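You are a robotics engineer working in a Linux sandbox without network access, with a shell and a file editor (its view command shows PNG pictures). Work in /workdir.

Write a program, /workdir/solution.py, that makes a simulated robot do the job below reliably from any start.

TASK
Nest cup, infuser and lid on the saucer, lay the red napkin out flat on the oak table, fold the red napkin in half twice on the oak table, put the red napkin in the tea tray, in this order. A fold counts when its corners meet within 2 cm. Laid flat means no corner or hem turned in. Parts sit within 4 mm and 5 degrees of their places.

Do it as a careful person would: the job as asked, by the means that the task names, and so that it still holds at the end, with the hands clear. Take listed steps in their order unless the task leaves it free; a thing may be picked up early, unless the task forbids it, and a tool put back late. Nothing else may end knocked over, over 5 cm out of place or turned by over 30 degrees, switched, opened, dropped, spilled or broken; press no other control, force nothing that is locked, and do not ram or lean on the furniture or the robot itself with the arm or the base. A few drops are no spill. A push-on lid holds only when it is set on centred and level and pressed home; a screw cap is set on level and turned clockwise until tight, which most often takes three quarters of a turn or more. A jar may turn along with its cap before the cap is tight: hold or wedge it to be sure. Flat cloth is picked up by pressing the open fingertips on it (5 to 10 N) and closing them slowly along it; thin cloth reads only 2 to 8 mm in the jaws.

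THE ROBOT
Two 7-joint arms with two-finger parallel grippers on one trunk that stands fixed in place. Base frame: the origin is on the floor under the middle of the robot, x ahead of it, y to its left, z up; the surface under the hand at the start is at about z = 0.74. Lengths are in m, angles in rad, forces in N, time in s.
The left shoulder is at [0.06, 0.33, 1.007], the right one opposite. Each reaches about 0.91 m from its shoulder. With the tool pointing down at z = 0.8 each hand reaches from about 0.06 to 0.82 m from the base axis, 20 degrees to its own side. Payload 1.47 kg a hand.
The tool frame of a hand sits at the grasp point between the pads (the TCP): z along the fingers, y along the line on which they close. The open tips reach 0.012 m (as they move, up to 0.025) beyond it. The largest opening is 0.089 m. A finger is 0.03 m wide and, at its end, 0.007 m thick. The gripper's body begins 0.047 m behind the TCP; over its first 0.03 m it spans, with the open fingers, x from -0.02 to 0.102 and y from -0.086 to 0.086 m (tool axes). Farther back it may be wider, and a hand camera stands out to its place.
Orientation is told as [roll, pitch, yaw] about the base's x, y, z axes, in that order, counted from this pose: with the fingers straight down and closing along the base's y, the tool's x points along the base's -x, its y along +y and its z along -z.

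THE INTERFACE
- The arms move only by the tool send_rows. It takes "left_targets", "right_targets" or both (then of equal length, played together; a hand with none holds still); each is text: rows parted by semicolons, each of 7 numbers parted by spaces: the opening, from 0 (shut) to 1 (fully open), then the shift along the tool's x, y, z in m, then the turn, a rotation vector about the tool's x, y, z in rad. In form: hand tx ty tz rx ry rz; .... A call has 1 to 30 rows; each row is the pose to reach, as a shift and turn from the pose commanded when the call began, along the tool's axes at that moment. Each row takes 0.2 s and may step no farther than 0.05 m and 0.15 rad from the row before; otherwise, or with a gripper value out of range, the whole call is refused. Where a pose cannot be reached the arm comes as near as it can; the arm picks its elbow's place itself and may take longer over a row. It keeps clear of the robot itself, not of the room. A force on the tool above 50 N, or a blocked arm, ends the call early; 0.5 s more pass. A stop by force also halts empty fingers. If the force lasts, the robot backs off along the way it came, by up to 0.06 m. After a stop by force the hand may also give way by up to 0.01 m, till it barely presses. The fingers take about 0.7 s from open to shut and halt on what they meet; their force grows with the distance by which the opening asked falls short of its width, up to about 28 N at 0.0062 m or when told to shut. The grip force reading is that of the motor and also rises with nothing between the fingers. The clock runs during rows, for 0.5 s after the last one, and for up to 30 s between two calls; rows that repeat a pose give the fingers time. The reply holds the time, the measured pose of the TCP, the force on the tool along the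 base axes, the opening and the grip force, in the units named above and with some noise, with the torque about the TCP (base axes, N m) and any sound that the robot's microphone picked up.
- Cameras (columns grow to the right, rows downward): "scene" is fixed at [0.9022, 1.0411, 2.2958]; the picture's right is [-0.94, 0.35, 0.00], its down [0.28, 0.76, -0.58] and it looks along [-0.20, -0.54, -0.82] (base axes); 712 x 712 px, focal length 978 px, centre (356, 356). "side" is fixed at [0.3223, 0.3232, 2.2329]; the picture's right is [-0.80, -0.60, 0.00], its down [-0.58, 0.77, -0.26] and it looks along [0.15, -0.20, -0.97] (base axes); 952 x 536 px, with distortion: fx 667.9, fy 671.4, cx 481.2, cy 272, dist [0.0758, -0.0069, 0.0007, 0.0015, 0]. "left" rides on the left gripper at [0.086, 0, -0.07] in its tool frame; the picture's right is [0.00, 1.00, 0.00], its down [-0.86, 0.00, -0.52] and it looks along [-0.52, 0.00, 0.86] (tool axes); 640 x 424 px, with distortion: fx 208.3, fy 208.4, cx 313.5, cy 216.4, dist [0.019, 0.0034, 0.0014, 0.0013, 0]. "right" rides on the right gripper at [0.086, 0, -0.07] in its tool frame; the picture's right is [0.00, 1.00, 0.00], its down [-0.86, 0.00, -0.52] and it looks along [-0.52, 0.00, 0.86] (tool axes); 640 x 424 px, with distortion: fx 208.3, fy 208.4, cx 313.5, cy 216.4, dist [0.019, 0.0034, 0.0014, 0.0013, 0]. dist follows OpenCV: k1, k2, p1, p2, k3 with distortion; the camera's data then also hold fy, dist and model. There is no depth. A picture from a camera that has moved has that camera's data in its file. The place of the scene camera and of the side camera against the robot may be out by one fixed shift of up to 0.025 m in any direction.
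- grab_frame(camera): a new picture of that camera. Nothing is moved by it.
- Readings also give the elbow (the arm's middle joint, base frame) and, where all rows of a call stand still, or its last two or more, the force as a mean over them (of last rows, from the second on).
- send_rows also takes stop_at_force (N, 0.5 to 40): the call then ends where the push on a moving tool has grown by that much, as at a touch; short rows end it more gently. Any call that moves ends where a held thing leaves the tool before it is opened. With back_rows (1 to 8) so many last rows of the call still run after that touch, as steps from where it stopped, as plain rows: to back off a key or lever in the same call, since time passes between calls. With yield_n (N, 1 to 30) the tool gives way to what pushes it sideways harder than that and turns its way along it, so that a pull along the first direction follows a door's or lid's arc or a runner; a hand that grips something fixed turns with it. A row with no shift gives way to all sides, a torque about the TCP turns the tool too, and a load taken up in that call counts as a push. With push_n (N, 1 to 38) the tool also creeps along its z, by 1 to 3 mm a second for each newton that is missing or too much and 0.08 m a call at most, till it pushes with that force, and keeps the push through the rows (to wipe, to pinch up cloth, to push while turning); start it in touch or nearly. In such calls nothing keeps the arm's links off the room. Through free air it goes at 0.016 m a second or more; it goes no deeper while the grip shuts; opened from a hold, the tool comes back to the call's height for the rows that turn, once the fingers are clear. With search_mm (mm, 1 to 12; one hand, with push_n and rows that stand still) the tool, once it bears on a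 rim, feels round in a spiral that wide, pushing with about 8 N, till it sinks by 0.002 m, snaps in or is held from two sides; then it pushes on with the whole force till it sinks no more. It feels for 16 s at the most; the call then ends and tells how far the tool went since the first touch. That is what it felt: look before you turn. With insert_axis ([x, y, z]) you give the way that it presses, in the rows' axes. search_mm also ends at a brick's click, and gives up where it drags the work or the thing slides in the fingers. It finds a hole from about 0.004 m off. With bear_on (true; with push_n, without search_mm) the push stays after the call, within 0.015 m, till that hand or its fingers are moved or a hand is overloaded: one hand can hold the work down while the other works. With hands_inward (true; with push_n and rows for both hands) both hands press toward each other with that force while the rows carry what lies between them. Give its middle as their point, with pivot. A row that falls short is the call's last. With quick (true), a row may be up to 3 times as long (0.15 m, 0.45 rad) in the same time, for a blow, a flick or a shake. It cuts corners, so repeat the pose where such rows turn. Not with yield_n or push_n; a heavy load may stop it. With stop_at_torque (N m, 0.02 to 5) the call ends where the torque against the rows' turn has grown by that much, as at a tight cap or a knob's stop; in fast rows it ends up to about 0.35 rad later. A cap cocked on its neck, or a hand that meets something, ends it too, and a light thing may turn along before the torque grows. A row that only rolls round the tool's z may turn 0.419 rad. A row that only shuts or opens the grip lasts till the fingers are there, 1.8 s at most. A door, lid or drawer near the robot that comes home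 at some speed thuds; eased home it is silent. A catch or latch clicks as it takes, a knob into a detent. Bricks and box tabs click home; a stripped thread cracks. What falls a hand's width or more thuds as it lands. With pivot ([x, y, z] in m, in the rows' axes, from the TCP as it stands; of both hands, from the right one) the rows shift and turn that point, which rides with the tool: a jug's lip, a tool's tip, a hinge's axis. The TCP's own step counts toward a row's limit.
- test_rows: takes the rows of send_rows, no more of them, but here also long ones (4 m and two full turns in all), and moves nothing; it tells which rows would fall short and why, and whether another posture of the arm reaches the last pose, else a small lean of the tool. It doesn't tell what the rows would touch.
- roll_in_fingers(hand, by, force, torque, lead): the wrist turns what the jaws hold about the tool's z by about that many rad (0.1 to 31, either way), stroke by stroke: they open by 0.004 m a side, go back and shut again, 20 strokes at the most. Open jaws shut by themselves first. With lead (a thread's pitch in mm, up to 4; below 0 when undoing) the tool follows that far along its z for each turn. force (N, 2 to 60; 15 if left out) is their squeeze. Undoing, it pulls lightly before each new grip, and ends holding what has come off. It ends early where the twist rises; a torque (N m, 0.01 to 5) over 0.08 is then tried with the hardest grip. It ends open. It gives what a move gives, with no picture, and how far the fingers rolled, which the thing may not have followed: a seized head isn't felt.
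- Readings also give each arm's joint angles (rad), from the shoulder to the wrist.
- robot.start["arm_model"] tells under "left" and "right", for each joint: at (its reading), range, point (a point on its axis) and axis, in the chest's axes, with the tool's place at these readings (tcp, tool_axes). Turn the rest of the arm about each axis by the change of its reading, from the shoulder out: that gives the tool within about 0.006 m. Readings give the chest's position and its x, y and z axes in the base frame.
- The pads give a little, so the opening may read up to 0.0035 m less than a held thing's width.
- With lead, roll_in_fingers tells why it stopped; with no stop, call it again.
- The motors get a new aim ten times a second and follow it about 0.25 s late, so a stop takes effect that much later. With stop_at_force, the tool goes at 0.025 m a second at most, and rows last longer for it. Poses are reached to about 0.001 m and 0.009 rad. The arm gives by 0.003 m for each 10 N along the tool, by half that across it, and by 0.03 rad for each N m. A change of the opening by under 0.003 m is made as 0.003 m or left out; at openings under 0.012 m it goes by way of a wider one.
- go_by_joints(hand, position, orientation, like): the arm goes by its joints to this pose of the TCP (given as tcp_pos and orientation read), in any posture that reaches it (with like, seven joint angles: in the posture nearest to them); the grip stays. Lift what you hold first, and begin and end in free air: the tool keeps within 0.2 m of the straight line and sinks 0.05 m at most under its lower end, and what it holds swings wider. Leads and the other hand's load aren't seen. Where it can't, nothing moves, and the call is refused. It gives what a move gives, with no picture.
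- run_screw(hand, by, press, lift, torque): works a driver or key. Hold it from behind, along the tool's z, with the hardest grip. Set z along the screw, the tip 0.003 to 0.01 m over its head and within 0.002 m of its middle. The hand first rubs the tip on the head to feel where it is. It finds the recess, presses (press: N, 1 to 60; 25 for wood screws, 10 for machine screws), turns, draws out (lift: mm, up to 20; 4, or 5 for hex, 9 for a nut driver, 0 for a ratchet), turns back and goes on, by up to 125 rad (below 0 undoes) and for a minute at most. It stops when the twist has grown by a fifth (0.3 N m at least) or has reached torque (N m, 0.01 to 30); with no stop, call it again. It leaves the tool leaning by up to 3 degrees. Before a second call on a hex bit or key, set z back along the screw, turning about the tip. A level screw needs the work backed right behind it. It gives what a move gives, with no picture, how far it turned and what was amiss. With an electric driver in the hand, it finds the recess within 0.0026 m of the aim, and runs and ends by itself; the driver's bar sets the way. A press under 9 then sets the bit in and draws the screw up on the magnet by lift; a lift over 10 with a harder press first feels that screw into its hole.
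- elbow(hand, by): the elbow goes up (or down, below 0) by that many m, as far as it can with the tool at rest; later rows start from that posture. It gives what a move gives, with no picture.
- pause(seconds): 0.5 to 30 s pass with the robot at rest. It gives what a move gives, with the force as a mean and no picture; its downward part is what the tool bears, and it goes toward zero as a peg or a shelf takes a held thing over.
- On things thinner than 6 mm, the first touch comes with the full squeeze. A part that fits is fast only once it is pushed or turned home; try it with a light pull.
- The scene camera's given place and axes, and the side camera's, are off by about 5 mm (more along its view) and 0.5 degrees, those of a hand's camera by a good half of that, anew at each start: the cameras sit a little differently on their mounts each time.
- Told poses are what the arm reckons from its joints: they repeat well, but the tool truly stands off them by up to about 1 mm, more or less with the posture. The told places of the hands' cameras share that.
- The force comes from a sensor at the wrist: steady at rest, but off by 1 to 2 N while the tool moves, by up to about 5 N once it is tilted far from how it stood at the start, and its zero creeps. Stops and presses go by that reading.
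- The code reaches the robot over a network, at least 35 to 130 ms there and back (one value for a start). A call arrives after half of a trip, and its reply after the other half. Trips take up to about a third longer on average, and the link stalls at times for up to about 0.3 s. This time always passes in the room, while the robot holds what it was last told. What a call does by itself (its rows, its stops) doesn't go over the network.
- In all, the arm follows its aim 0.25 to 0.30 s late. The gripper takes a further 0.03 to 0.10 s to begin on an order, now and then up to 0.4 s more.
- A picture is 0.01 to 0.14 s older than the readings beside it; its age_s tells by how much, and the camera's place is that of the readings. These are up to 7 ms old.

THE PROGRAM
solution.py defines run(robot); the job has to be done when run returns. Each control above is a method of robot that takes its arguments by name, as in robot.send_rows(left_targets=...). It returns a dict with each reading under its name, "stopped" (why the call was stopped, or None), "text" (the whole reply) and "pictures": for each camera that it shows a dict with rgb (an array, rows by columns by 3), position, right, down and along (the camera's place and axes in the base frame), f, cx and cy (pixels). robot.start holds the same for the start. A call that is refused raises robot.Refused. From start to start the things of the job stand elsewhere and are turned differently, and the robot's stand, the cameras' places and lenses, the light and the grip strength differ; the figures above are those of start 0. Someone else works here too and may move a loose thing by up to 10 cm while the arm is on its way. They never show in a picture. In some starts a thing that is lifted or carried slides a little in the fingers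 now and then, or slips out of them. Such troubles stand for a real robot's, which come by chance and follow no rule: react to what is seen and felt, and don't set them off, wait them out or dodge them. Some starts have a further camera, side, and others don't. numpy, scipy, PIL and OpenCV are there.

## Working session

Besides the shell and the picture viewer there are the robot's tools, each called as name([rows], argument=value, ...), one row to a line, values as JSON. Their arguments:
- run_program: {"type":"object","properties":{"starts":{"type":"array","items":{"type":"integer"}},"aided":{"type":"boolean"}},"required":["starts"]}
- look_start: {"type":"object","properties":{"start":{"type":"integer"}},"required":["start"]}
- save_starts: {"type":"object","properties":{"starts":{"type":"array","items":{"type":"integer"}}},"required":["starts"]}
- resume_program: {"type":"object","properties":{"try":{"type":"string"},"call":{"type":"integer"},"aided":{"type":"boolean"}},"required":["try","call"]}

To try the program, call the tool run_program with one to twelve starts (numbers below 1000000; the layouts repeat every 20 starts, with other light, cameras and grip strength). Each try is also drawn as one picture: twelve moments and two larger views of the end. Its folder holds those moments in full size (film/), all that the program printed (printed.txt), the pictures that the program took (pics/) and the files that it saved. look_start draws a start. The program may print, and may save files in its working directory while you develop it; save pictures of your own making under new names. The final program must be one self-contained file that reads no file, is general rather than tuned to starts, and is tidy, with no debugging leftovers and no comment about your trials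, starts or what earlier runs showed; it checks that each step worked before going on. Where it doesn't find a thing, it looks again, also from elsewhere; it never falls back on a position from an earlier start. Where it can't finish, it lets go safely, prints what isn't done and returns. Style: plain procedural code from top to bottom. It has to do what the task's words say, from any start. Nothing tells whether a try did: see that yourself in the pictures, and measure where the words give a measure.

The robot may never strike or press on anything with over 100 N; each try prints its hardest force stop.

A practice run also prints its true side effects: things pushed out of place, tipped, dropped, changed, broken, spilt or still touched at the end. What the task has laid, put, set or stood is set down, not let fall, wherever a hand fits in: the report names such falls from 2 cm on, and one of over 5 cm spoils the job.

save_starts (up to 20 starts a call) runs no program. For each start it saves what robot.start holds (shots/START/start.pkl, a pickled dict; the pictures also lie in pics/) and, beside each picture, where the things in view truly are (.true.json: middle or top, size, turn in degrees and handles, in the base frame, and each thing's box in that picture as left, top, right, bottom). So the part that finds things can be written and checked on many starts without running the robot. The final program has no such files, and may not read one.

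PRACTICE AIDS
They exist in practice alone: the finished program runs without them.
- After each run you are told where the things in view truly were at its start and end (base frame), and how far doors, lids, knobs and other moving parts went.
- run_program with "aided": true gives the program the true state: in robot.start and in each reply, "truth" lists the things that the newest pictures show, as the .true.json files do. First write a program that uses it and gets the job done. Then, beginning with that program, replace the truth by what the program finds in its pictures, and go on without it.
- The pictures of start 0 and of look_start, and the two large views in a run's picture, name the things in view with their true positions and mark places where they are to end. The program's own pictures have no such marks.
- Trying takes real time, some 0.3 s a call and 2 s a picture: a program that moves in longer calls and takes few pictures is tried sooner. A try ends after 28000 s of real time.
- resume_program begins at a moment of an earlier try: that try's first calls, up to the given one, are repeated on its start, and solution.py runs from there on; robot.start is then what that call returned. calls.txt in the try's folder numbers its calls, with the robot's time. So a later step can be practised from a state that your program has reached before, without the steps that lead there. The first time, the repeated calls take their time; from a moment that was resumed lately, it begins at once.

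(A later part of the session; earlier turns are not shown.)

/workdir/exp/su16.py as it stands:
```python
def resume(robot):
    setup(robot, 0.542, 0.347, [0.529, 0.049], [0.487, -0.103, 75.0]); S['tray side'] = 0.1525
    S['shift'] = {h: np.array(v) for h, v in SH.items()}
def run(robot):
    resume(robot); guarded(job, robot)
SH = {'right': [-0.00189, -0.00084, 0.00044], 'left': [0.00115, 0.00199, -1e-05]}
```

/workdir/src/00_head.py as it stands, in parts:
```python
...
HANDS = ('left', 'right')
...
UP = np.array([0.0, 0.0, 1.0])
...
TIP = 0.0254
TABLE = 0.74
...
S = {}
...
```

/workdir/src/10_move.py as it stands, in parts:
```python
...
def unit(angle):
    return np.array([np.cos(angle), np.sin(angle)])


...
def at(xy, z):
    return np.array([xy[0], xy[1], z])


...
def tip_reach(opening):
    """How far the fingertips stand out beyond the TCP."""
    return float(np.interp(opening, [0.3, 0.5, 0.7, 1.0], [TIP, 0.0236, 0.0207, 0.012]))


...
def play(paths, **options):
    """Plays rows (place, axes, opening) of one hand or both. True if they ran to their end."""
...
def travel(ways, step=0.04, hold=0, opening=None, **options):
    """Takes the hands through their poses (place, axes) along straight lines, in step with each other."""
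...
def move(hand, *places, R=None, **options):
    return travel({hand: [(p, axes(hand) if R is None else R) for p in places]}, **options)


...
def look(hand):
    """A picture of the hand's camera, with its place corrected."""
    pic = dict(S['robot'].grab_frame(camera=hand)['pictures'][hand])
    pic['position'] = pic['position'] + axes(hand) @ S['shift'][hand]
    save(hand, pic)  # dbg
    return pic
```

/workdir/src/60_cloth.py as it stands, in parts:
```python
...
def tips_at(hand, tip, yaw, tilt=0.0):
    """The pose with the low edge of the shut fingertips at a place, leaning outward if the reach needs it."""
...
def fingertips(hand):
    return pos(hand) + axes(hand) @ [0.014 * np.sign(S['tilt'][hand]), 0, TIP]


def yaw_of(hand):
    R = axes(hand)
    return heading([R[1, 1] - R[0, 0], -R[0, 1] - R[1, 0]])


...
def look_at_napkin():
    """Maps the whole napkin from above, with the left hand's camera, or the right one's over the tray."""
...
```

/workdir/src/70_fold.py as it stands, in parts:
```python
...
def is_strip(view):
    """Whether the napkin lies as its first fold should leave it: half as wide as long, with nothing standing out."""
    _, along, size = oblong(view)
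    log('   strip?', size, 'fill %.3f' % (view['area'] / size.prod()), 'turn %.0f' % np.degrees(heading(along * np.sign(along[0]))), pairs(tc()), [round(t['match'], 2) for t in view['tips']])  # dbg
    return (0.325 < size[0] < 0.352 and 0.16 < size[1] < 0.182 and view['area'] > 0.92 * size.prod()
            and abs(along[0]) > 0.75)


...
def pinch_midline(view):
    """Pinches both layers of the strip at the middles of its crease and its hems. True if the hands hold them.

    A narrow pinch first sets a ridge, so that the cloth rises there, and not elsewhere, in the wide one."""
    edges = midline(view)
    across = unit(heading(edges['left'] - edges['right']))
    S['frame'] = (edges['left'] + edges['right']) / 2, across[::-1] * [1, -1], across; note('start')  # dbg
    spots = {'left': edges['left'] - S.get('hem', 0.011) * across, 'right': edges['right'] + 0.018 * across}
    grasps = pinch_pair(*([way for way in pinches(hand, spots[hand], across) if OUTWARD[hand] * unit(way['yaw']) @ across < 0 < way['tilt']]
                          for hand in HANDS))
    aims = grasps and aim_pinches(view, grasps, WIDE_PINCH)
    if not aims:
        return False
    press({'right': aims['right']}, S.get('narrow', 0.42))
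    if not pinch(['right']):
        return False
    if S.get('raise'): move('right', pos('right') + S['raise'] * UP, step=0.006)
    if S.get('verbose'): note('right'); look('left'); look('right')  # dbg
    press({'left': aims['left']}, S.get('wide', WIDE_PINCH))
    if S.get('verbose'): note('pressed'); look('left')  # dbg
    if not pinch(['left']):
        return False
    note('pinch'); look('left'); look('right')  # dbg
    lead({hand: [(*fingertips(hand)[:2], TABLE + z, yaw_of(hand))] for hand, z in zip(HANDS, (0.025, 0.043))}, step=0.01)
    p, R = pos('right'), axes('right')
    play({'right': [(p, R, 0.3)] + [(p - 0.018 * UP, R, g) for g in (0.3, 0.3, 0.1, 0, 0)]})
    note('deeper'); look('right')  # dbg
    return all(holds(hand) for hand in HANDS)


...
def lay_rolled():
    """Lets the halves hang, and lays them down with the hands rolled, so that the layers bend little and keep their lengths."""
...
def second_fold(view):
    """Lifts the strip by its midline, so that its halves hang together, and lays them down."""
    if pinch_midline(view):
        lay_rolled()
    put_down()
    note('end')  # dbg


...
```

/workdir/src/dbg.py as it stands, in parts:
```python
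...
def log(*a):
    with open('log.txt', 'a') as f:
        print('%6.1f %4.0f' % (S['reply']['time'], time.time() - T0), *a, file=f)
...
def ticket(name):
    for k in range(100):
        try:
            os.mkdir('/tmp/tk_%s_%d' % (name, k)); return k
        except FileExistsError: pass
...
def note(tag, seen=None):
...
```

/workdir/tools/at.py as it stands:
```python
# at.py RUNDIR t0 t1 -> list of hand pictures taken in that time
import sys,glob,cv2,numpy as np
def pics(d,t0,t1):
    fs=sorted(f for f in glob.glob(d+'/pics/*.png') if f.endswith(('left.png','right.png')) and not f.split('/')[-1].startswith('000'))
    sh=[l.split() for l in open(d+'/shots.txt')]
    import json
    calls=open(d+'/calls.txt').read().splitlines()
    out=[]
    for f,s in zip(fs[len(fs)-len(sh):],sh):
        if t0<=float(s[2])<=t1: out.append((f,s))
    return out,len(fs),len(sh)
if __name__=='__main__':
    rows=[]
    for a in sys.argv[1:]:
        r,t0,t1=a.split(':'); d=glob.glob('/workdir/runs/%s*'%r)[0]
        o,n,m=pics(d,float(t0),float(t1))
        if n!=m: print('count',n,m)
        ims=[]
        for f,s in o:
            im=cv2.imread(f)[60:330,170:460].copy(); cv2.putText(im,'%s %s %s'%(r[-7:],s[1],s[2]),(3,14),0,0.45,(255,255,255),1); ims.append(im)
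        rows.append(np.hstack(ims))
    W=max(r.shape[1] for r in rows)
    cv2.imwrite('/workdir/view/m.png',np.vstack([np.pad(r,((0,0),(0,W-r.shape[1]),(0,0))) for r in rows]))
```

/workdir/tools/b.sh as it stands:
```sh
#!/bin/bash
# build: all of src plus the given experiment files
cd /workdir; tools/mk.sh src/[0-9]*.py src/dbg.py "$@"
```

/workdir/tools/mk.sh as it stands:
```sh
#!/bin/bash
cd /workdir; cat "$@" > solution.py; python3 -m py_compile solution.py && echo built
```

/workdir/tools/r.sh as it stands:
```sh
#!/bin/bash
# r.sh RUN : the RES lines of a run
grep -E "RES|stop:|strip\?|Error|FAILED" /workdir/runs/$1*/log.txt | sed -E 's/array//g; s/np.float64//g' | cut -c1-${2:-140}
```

```bash
cd /workdir; tools/r.sh 193; python tools/at.py 193:218:9999
```

```text
 205.0    1 RES case {}
 206.1    3    strip? [0.3404 0.1707] fill 0.963 turn 14 [  5.  10. 333. 333. 338. 338.] [0.93, 0.76, 0.89, 0.83]
 206.1    4 RES start a [-169 -168  164  169] s [76 71 81 80] z [ 1 10  1  1] max 338 tip [-63  61] 0.0424 0.0421
 226.0   37 RES right a [-166 -165  159  163] s [61 55 69 67] z [ 1 10  1  1] max 329 tip [ 0 88] 0.0356 0.0031
 231.5   55 RES pressed a [-162 -160  158  162] s [66 60 70 68] z [ 1 11  1  1] max 324 tip [ 1 67] 0.0699 0.0031
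 239.2   82 RES pinch a [-145 -131  126  144] s [83 88 93 86] z [1 9 1 1] max 289 tip [-2 69] 0.0029 0.0031
 248.6  110 RES deeper a [-139 -124  119  136] s [72 79 86 76] z [1 8 2 1] max 275 tip [-1 68] 0.0029 0.0031
 254.6  139 RES hang a [-173 -159 -181 -176] s [132 144 142 127] z [ 2 24 26  4] max 31 tip [-170  130] 0.0029 0.0031
 261.3  168 RES down a [-146 -123 -132 -150] s [136 147 144 133] z [1 1 3 1] max 30 tip [  1 130] 0.0029 0.0031
 268.2  183 RES end a [-146 -123 -132 -150] s [136 147 144 134] z [1 1 3 1] max 29 tip [-20 131] 0.0221 0.0224
```

View /workdir/view/m.png

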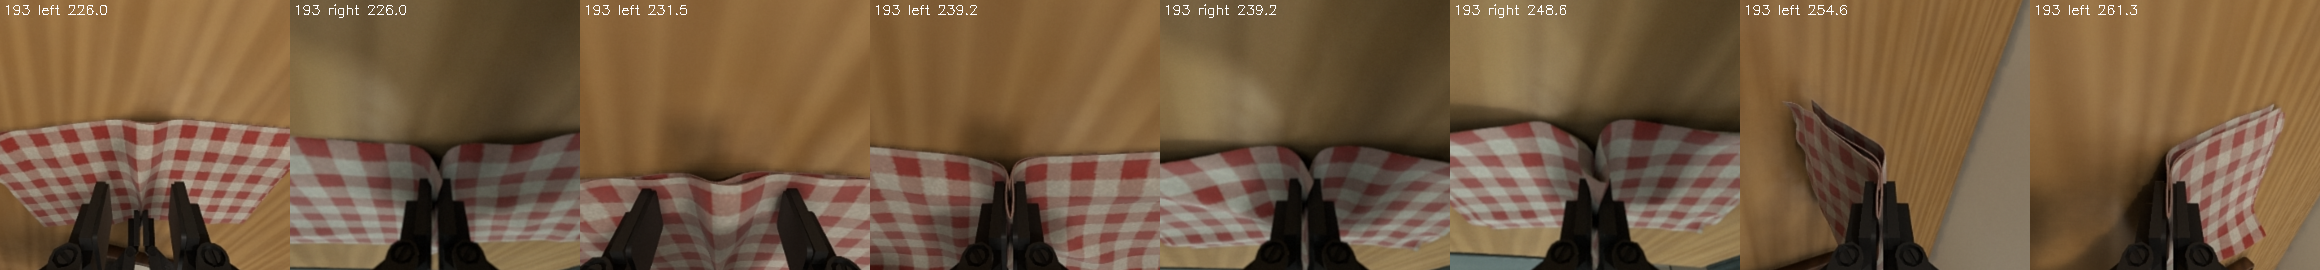

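```bash
cd /workdir && cat > exp/q1.py <<'E'
CASES = [{'raise': 0.04}, {'raise': 0.03, 'narrow': 0.8}, dict(wide=0.65), dict()]
def job(robot):
    k = ticket('q1e'); S.update(CASES[k], verbose=True); log('RES case', CASES[k])
    S['napkin'] = np.array([0.48, S['lane']])
    view = look_at_napkin(); is_strip(view); pinch_midline(view)
    if k > 0: lay_rolled()
E
tools/b.sh exp/su16.py exp/q1.py
```

```text
built
```

resume_program(try="116_start16", call=122, aided=true)

```text
start 16: the program ran to its end; ended at 248 s after 35 calls; force stops 0; side effects: napkin is still touched; picture: runs/194_start16/film.png
truly, at the start (base frame, m): green cup middle [0.439, -0.069, 0.783], turned 75.0 degrees; steel infuser middle [0.545, -0.098, 0.777], turned 75.0 degrees; green lid middle [0.466, -0.18, 0.761], turned 75.0 degrees; red napkin middle [0.625, 0.385, 0.756], its own corners [[0.659, 0.438, 0.74], [0.722, 0.393, 0.747], [0.698, 0.253, 0.741], [0.494, 0.433, 0.741]], 34% lying open; oak table top [0.624, -0.085, 0.74], turned 90.0 degrees; tea tray top [0.487, -0.103, 0.746], turned -105.0 degrees; tea tray middle [0.487, -0.103, 0.751], turned -105.0 degrees; saucer middle [0.529, 0.049, 0.752], turned 75.0 degrees
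truly, at the end (base frame, m): green cup middle [0.439, -0.069, 0.783], turned 75.0 degrees; steel infuser middle [0.545, -0.098, 0.777], turned 75.0 degrees; green lid middle [0.466, -0.18, 0.761], turned 75.0 degrees; red napkin middle [0.494, 0.304, 0.755], its own corners [[0.59, 0.41, 0.741], [0.369, 0.358, 0.741], [0.37, 0.355, 0.747], [0.575, 0.411, 0.741]], 35% lying open; oak table top [0.624, -0.085, 0.74], turned 90.0 degrees; tea tray top [0.487, -0.103, 0.746], turned -105.0 degrees; saucer middle [0.529, 0.049, 0.752], turned 75.0 degrees; tea tray middle [0.487, -0.103, 0.751], turned -105.0 degrees
```

```bash
cd /workdir; tools/r.sh 194; python tools/at.py 194:218:9999
```

```text
 205.0    1 RES case {'raise': 0.04}
 206.1    5    strip? [0.3404 0.1707] fill 0.963 turn 14 [  5.  10. 333. 333. 338. 338.] [0.93, 0.76, 0.89, 0.83]
 206.1    5 RES start a [-169 -168  164  169] s [76 71 81 80] z [ 1 10  1  1] max 338 tip [-63  61] 0.0424 0.0421
 226.1   56 RES right a [-154 -152  147  151] s [59 54 64 62] z [ 1 10  1  1] max 305 tip [-1 88] 0.0356 0.0031
 232.9   86 RES pressed a [-147 -147  145  149] s [62 57 65 63] z [ 1 10  1  1] max 297 tip [ 1 67] 0.0699 0.0031
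 238.8  117 RES pinch a [-115 -115  112  121] s [82 78 82 80] z [1 9 1 1] max 236 tip [-1 68] 0.0031 0.0031
 247.6  151 RES deeper a [-107 -107  105  120] s [83 80 85 80] z [1 7 1 1] max 227 tip [-1 68] 0.0031 0.0031
```

View /workdir/view/m.png

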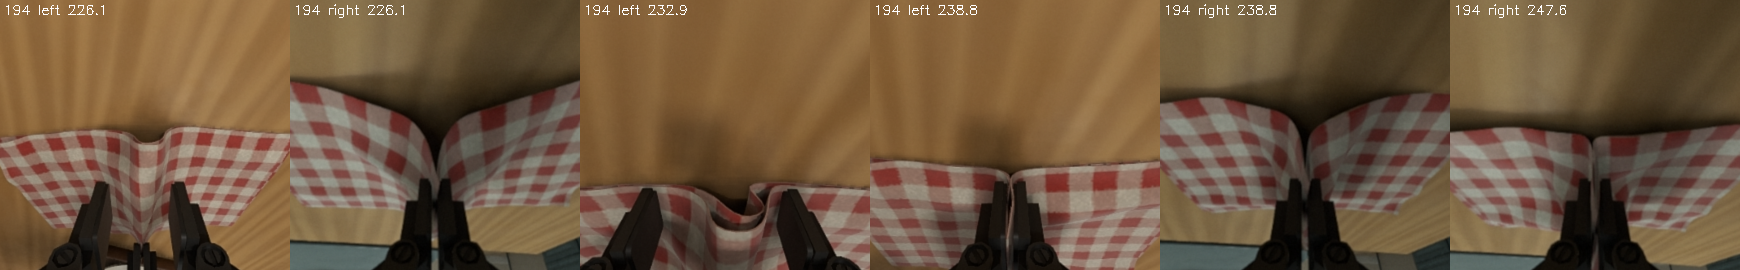

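```bash
cd /workdir && python - <<'E'
s=open('src/70_fold.py').read()
s=s.replace("zip(HANDS, (0.025, 0.043))","zip(HANDS, (0.02, 0.053))").replace("""[(p, R, 0.3)] + [(p - 0.018 * UP, R, g) for g in (0.3, 0.3, 0.1, 0, 0)]""","""[(p, R, 0.35), (p - 0.016 * UP, R, 0.35)] + [(p - 0.033 * UP, R, g) for g in (0.35, 0.35, 0.1, 0, 0)]""")
open('src/70_fold.py','w').write(s)
E
cat > exp/q1.py <<'E'
CASES = [{'raise': 0.025}, {'raise': 0.03, 'narrow': 0.8}, dict(wide=0.65), dict()]
def job(robot):
    k = ticket('q1f'); S.update(CASES[k], verbose=True); log('RES case', CASES[k])
    S['napkin'] = np.array([0.48, S['lane']])
    view = look_at_napkin(); is_strip(view); second_fold(view)
E
tools/b.sh exp/su16.py exp/q1.py
```

```text
built
```

resume_program(try="116_start16", call=122, aided=true)

```text
start 16: the program ran to its end; ended at 272 s after 44 calls; force stops 0; side effects: none; picture: runs/195_start16/film.png
truly, at the start (base frame, m): green cup middle [0.439, -0.069, 0.783], turned 75.0 degrees; steel infuser middle [0.545, -0.098, 0.777], turned 75.0 degrees; green lid middle [0.466, -0.18, 0.761], turned 75.0 degrees; red napkin middle [0.625, 0.385, 0.756], its own corners [[0.659, 0.438, 0.74], [0.722, 0.393, 0.747], [0.698, 0.253, 0.741], [0.494, 0.433, 0.741]], 34% lying open; oak table top [0.624, -0.085, 0.74], turned 90.0 degrees; tea tray top [0.487, -0.103, 0.746], turned -105.0 degrees; tea tray middle [0.487, -0.103, 0.751], turned -105.0 degrees; saucer middle [0.529, 0.049, 0.752], turned 75.0 degrees
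truly, at the end (base frame, m): green cup middle [0.439, -0.069, 0.783], turned 75.0 degrees; steel infuser middle [0.545, -0.098, 0.777], turned 75.0 degrees; green lid middle [0.466, -0.18, 0.761], turned 75.0 degrees; red napkin middle [0.501, 0.268, 0.742], its own corners [[0.57, 0.363, 0.741], [0.571, 0.355, 0.742], [0.565, 0.353, 0.741], [0.553, 0.369, 0.742]], 27% lying open; oak table top [0.624, -0.085, 0.74], turned 90.0 degrees; tea tray top [0.487, -0.103, 0.746], turned -105.0 degrees; saucer middle [0.529, 0.049, 0.752], turned 75.0 degrees; tea tray middle [0.487, -0.103, 0.751], turned -105.0 degrees
```

```bash
cd /workdir; tools/r.sh 195; python tools/at.py 195:218:9999
```

```text
 205.0    1 RES case {'raise': 0.025}
 206.1    5    strip? [0.3404 0.1707] fill 0.963 turn 14 [  5.  10. 333. 333. 338. 338.] [0.93, 0.76, 0.89, 0.83]
 206.1    6 RES start a [-169 -168  164  169] s [76 71 81 80] z [ 1 10  1  1] max 338 tip [-63  61] 0.0424 0.0421
 226.4   46 RES right a [-160 -159  153  157] s [60 55 67 65] z [ 1 10  1  1] max 318 tip [-1 87] 0.0356 0.0031
 230.6   63 RES pressed a [-156 -154  151  155] s [62 56 66 64] z [ 1 11  1  1] max 311 tip [ 0 67] 0.0715 0.0031
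 242.9  105 RES pinch a [-132 -131  112  127] s [81 77 89 84] z [ 1 10  1  1] max 259 tip [-2 68] 0.0044 0.0031
 252.5  145 RES deeper a [-129 -127  108  124] s [78 74 90 84] z [1 9 2 1] max 253 tip [-2 69] 0.0044 0.0036
 258.5  178 RES hang a [-174 -160 -177 -174] s [135 133 149 140] z [19 23 37 20] max 28 tip [-171  133] 0.0039 0.0036
 264.8  216 RES down a [-133 -127 -116 -133] s [137 136 153 145] z [2 1 2 1] max 24 tip [  0 132] 0.0039 0.0036
 272.0  239 RES end a [-133 -127 -117 -133] s [137 136 153 145] z [2 1 2 1] max 23 tip [-20 133] 0.0221 0.0224
```

View /workdir/view/m.png

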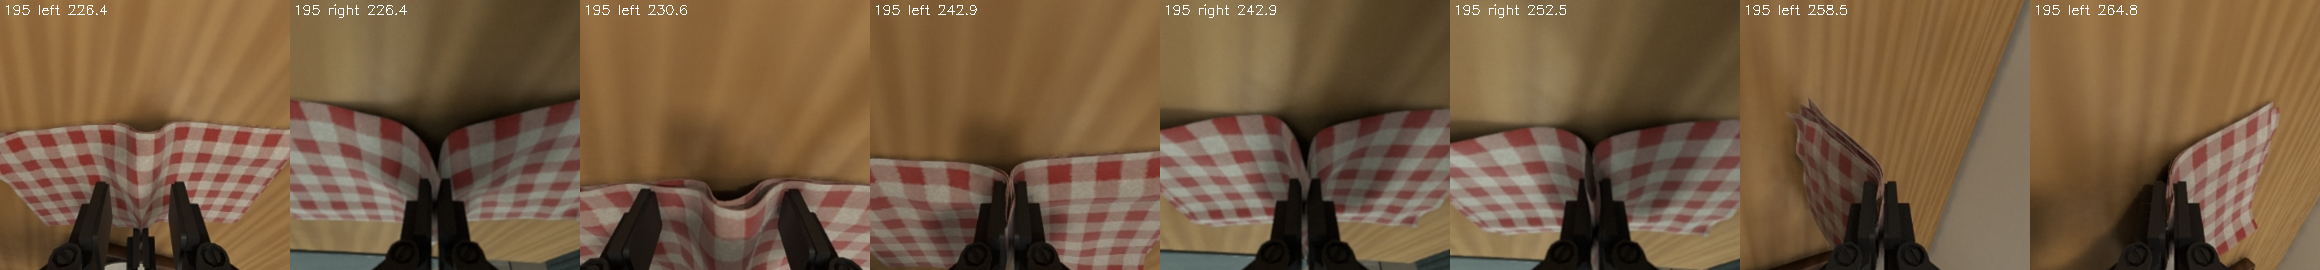

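```bash
cd /workdir && sed -n '/^13[0-9] /p;/^14[0-3] /p' runs/195_start16/calls.txt | cut -c1-40; cat > exp/q3.py <<'E'
CASES = [dict(z=0.05, pitch=0.3, low=0.006, op=0.85), dict(z=0.07, pitch=0.0, low=0.008, op=0.85)]
def job(robot):
    k = ticket('q3'); C = CASES[k]; log('RES case', C)
    for h in HANDS: S['tilt'][h] = 0.2
    S['opening']['left'] = 0.4
    across = unit(yaw_of('right')); edge = fingertips('right')[:2] - 0.018 * across
    S['frame'] = edge + 0.079 * across, across[::-1] * [1, -1], across; note('start')
    spot = edge + 0.146 * across
    S['tilt']['right'] = 0.2 + C['pitch']
    travel({'right': [tips_at('right', at(fingertips('right'), TABLE + C['z']), yaw_of('right'), S['tilt']['right'])]}, step=0.008)
    note('raised'); look('left')
    p, R = tips_at('left', at(spot, TABLE + C['low']), yaw_of('left'), 0.2)
    drop = lambda g: (tip_reach(g) - TIP) * UP
    move('left', p + 0.04 * UP, p + drop(C['op']), R=R, opening=C['op'], step=0.012)
    note('low'); look('left')
    play({'left': [(p + drop(g), R, g) for g in np.linspace(C['op'], 0.4, 4)]}); look('left')
    play({'left': [(p + drop(g), R, g) for g in (0.25, 0.1, 0, 0)]})
    move('left', p + 0.012 * UP)
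    note('pinch'); look('left')
E
tools/b.sh exp/su16.py exp/q3.py
```

```text
130 210.6 s grab_frame
131 213.9 s go_by_joints
132 215.3 s send_rows
133 215.4 s grab_frame
134 217.1 s send_rows
135 218.8 s send_rows
136 220.0 s send_rows
137 223.5 s send_rows
138 224.7 s send_rows
139 226.4 s send_rows
140 226.5 s grab_frame
141 226.6 s grab_frame
142 226.7 s grab_frame
143 228.4 s send_rows
built
```

```bash
cd /workdir; ls; wc -l src/*.py; cat exp/q3.py; cat exp/su16.py; cat src/70_fold.py
```

```text
__pycache__
exp
layouts.json
old
pics
runs
shots
solution.py
src
src_bak_1910
src_bak_2040
start0
tools
view
   26 src/00_head.py
  111 src/10_move.py
   24 src/20_cam.py
   43 src/25_survey.py
   82 src/30_see_tea.py
  147 src/35_see_cloth.py
   61 src/50_survey.py
  158 src/55_tea.py
  264 src/60_cloth.py
  177 src/65_flatten.py
  156 src/70_fold.py
   73 src/75_stow.py
   10 src/90_run.py
   81 src/dbg.py
 1413 total
CASES = [dict(z=0.05, pitch=0.3, low=0.006, op=0.85), dict(z=0.07, pitch=0.0, low=0.008, op=0.85)]
def job(robot):
    k = ticket('q3'); C = CASES[k]; log('RES case', C)
    for h in HANDS: S['tilt'][h] = 0.2
    S['opening']['left'] = 0.4
    across = unit(yaw_of('right')); edge = fingertips('right')[:2] - 0.018 * across
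    S['frame'] = edge + 0.079 * across, across[::-1] * [1, -1], across; note('start')
    spot = edge + 0.146 * across
    S['tilt']['right'] = 0.2 + C['pitch']
    travel({'right': [tips_at('right', at(fingertips('right'), TABLE + C['z']), yaw_of('right'), S['tilt']['right'])]}, step=0.008)
    note('raised'); look('left')
    p, R = tips_at('left', at(spot, TABLE + C['low']), yaw_of('left'), 0.2)
    drop = lambda g: (tip_reach(g) - TIP) * UP
    move('left', p + 0.04 * UP, p + drop(C['op']), R=R, opening=C['op'], step=0.012)
    note('low'); look('left')
    play({'left': [(p + drop(g), R, g) for g in np.linspace(C['op'], 0.4, 4)]}); look('left')
    play({'left': [(p + drop(g), R, g) for g in (0.25, 0.1, 0, 0)]})
    move('left', p + 0.012 * UP)
    note('pinch'); look('left')
def resume(robot):
    setup(robot, 0.542, 0.347, [0.529, 0.049], [0.487, -0.103, 75.0]); S['tray side'] = 0.1525
    S['shift'] = {h: np.array(v) for h, v in SH.items()}
def run(robot):
    resume(robot); guarded(job, robot)
SH = {'right': [-0.00189, -0.00084, 0.00044], 'left': [0.00115, 0.00199, -1e-05]}


# ---------------------------------------------------------------- folding the napkin and putting it away

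WIDE_PINCH = 0.8
# The right hand's x and y, the turn (degrees) and the height on the way that lays the doubled napkin lengthwise.
CURVE = [(0.19, 0, 0, 0.93), (0.19, 0, 0, 0.85), (0.27, 0, 5, 0.83), (0.33, 0.02, 25, 0.81), (0.35, 0.035, 50, 0.79),
         (0.352, 0.035, 75, 0.776), (0.352, 0.03, 75, 0.746), (0.36, 0, 75, 0.745)]
SLANT = 0.3
# The way still to go, the height and the roll of the hands as they lay the hanging halves down, and as they slip off the fold.
ROLLED = [(0.03, 0.17, 0.3), (0.17, 0.155, 0.65), (0.17, 0.125, 0.65), (0.125, 0.105, 0.65), (0.085, 0.085, 0.65), (0.05, 0.05, 0.65),
          (0.02, 0.014, 0.65), (0, 0.014, 0.65)]
ROLLED_OFF = [(-0.045, 0.014, 0.5), (-0.05, 0.06, 0.3), (0.02, 0.17, 0.0)]


def aim_pinches(view, grasps, opening):
    """The poses for pinches of the mapped napkin, after a close look that it is still there. None if it is not."""
    aims = {}
    for hand, grasp in grasps.items():
        close = map_cloth(look(hand), grasp['xy'], 0.2) if hover(hand, grasp, HOVER * UP) else None
        shift, alike = shift_between(view, close, grasp['xy']) if close else (None, 0.0)
        if alike < 0.85 - 0.2 * S['doubts']:
            S['doubts'] = min(S['doubts'] + 1, 2)
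            return None
        aims[hand] = (grasp['pose'][0] + at(shift, 0), grasp['pose'][1])
    S['held'] = {hand: dict(grasp, opening=opening) for hand, grasp in grasps.items()}
    S['released'], S['doubts'] = [], 0
    return aims


def first_fold(view, corners):
    """Lifts the flat napkin by the middles of two hems, so that its halves hang together, and lays it down double."""
    mark_top()  # dbg
    ends = {'left': corners[[2, 3]].mean(0), 'right': corners[[0, 1]].mean(0)}
    across = unit(heading(ends['left'] - ends['right']))
    grasps = pinch_pair(*([way for way in pinches(hand, ends[hand] - OUTWARD[hand] * 0.015 * across, across) if np.sin(way['yaw']) < 0]
                          for hand in HANDS))
    side = min(max(S['tray side'] + 0.07, 0.07), S['edge'] - 0.335)
    places = lambda steps: {hand: [(*(np.array([x, side + y]) + span * unit(np.radians(90 - turn))), z, np.radians(-90 - turn))
                                   for x, y, turn, z in steps] for hand, span in zip(HANDS, (0.302, 0))}
    aims = grasps and aim_pinches(view, grasps, PINCH)
    if aims:
        press(aims, PINCH)
    if aims and pinch(HANDS):
        for hand in HANDS:
            S['held'][hand]['flap'] = 1
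        if (lead({hand: [(*fingertips(hand)[:2], 0.92, grasp['yaw'])] for hand, grasp in grasps.items()})
                and lead(places(CURVE[:1]), hold=2) and lead(places(CURVE[1:-2]))):
            lead(places(CURVE[-2:]), step=0.008)
        S['napkin'] = np.array([0.48, side + 0.09])
    put_down()


def is_strip(view):
    """Whether the napkin lies as its first fold should leave it: half as wide as long, with nothing standing out."""
    _, along, size = oblong(view)
    log('   strip?', size, 'fill %.3f' % (view['area'] / size.prod()), 'turn %.0f' % np.degrees(heading(along * np.sign(along[0]))), pairs(tc()), [round(t['match'], 2) for t in view['tips']])  # dbg
    return (0.325 < size[0] < 0.352 and 0.16 < size[1] < 0.182 and view['area'] > 0.92 * size.prod()
            and abs(along[0]) > 0.75)


def midline(view):
    """The middles of the strip's long edges, half way between its ends."""
    middle, along, _ = oblong(view)
    along = along * np.sign(along[0])
    across = along[::-1] * [-1, 1]
    a, s = np.array([along, across]) @ (view['outline'] - middle).T
    ends = lambda side: np.mean([np.median(a[(end * a > 0.13) & (abs(s - side * 0.05) < 0.022)]) for end in (-1, 1)])
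    edge = lambda side: np.median(s[(abs(a) < 0.03) & (side * s > 0)])
    return {hand: middle + ends(side) * along + edge(side) * across for hand, side in OUTWARD.items()}


def pinch_midline(view):
    """Pinches both layers of the strip at the middles of its crease and its hems. True if the hands hold them.

    A narrow pinch first sets a ridge, so that the cloth rises there, and not elsewhere, in the wide one."""
    edges = midline(view)
    across = unit(heading(edges['left'] - edges['right']))
    S['frame'] = (edges['left'] + edges['right']) / 2, across[::-1] * [1, -1], across; note('start')  # dbg
    spots = {'left': edges['left'] - S.get('hem', 0.011) * across, 'right': edges['right'] + 0.018 * across}
    grasps = pinch_pair(*([way for way in pinches(hand, spots[hand], across) if OUTWARD[hand] * unit(way['yaw']) @ across < 0 < way['tilt']]
                          for hand in HANDS))
    aims = grasps and aim_pinches(view, grasps, WIDE_PINCH)
    if not aims:
        return False
    press({'right': aims['right']}, S.get('narrow', 0.42))
    if not pinch(['right']):
        return False
    if S.get('raise'): move('right', pos('right') + S['raise'] * UP, step=0.006)
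    if S.get('verbose'): note('right'); look('left'); look('right')  # dbg
    press({'left': aims['left']}, S.get('wide', WIDE_PINCH))
    if S.get('verbose'): note('pressed'); look('left')  # dbg
    if not pinch(['left']):
        return False
    note('pinch'); look('left'); look('right')  # dbg
    lead({hand: [(*fingertips(hand)[:2], TABLE + z, yaw_of(hand))] for hand, z in zip(HANDS, (0.02, 0.053))}, step=0.01)
    p, R = pos('right'), axes('right')
    play({'right': [(p, R, 0.35), (p - 0.016 * UP, R, 0.35)] + [(p - 0.033 * UP, R, g) for g in (0.35, 0.35, 0.1, 0, 0)]})
    note('deeper'); look('right')  # dbg
    return all(holds(hand) for hand in HANDS)


def rolled_poses(end, slant, span, steps):
    """The hands' poses in a stroke toward the robot that ends with the right fingertips at end."""
    poses = {hand: [] for hand in HANDS}
    for hand, aside in zip(HANDS, (span, 0)):
        yaw = slant - OUTWARD[hand] * np.pi / 2
        for behind, z, roll in steps:
            R = tool(yaw, 0.05 * unit(yaw) + roll * unit(slant))
            poses[hand].append((at(end + behind * unit(slant) + aside * unit(slant + np.pi / 2), TABLE + z) - R @ [0.014, 0, TIP], R))
    return poses


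def plan_rolled_lay(span):
    """The end and the slant of the stroke that keep best clear of the tray, the tea things and the arms' limits."""
    def merit(plan):
        end, slant = plan
        poses = rolled_poses(end, slant, span, ROLLED + ROLLED_OFF)['right']
        tray = min(tray_room(end + behind * unit(slant)) for behind in np.arange(-0.06, 0.2, 0.03))
        fits = all(in_reach('right', p, R, 0.003) and tea_room(p, R) > 0 for p, R in poses)
        return fits + 10 * min(tray, 0.055) - 0.5 * np.linalg.norm(end - [0.5, 0.05]) - 0.1 * abs(slant - SLANT)

    return max(((np.array([x, y]), slant) for x in (0.46, 0.48, 0.5, 0.52) for y in np.arange(0.05, 0.25, 0.01) for slant in (0.15, 0.3, 0.45)), key=merit)


def lay_rolled():
    """Lets the halves hang, and lays them down with the hands rolled, so that the layers bend little and keep their lengths."""
    span = np.linalg.norm(fingertips('left') - fingertips('right')) + 0.001
    end, slant = plan_rolled_lay(span)
    log('   rolled', end, slant, span)  # dbg
    if (lead({hand: [(*fingertips(hand)[:2], TABLE + 0.16, yaw_of(hand))] for hand in HANDS}, step=0.02)
            and travel(rolled_poses(end, slant, span, ROLLED[:2]), step=0.025, hold=3)):
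        S['frame'] = end, -unit(slant), unit(slant + np.pi / 2); note('hang'); look('left')  # dbg
        if travel(rolled_poses(end, slant, span, ROLLED[2:]), step=0.012):
            note('down'); look('left')  # dbg
            grip(HANDS, 0.25)
            travel(rolled_poses(end, slant, span, ROLLED_OFF[:-1]), step=0.008)
            travel(rolled_poses(end, slant, span, ROLLED_OFF[-1:]))
            S['held'] = {}
    S['fold side'] = -unit(slant)
    S['napkin'] = end + 0.05 * unit(slant) + 0.07 * unit(slant + np.pi / 2)


def second_fold(view):
    """Lifts the strip by its midline, so that its halves hang together, and lays them down."""
    if pinch_midline(view):
        lay_rolled()
    put_down()
    note('end')  # dbg


def is_packet(view):
    """Whether the napkin lies as a square of a quarter of its size, with nothing standing out."""
    _, along, size = oblong(view)
    log('RES packet?', size, 'fill %.3f' % (view['area'] / size.prod()), pairs(tc()), [round(t['match'], 2) for t in view['tips']])  # dbg
    return 0.16 < size[1] and size[0] < 0.183 and view['area'] > 0.92 * size.prod()
```

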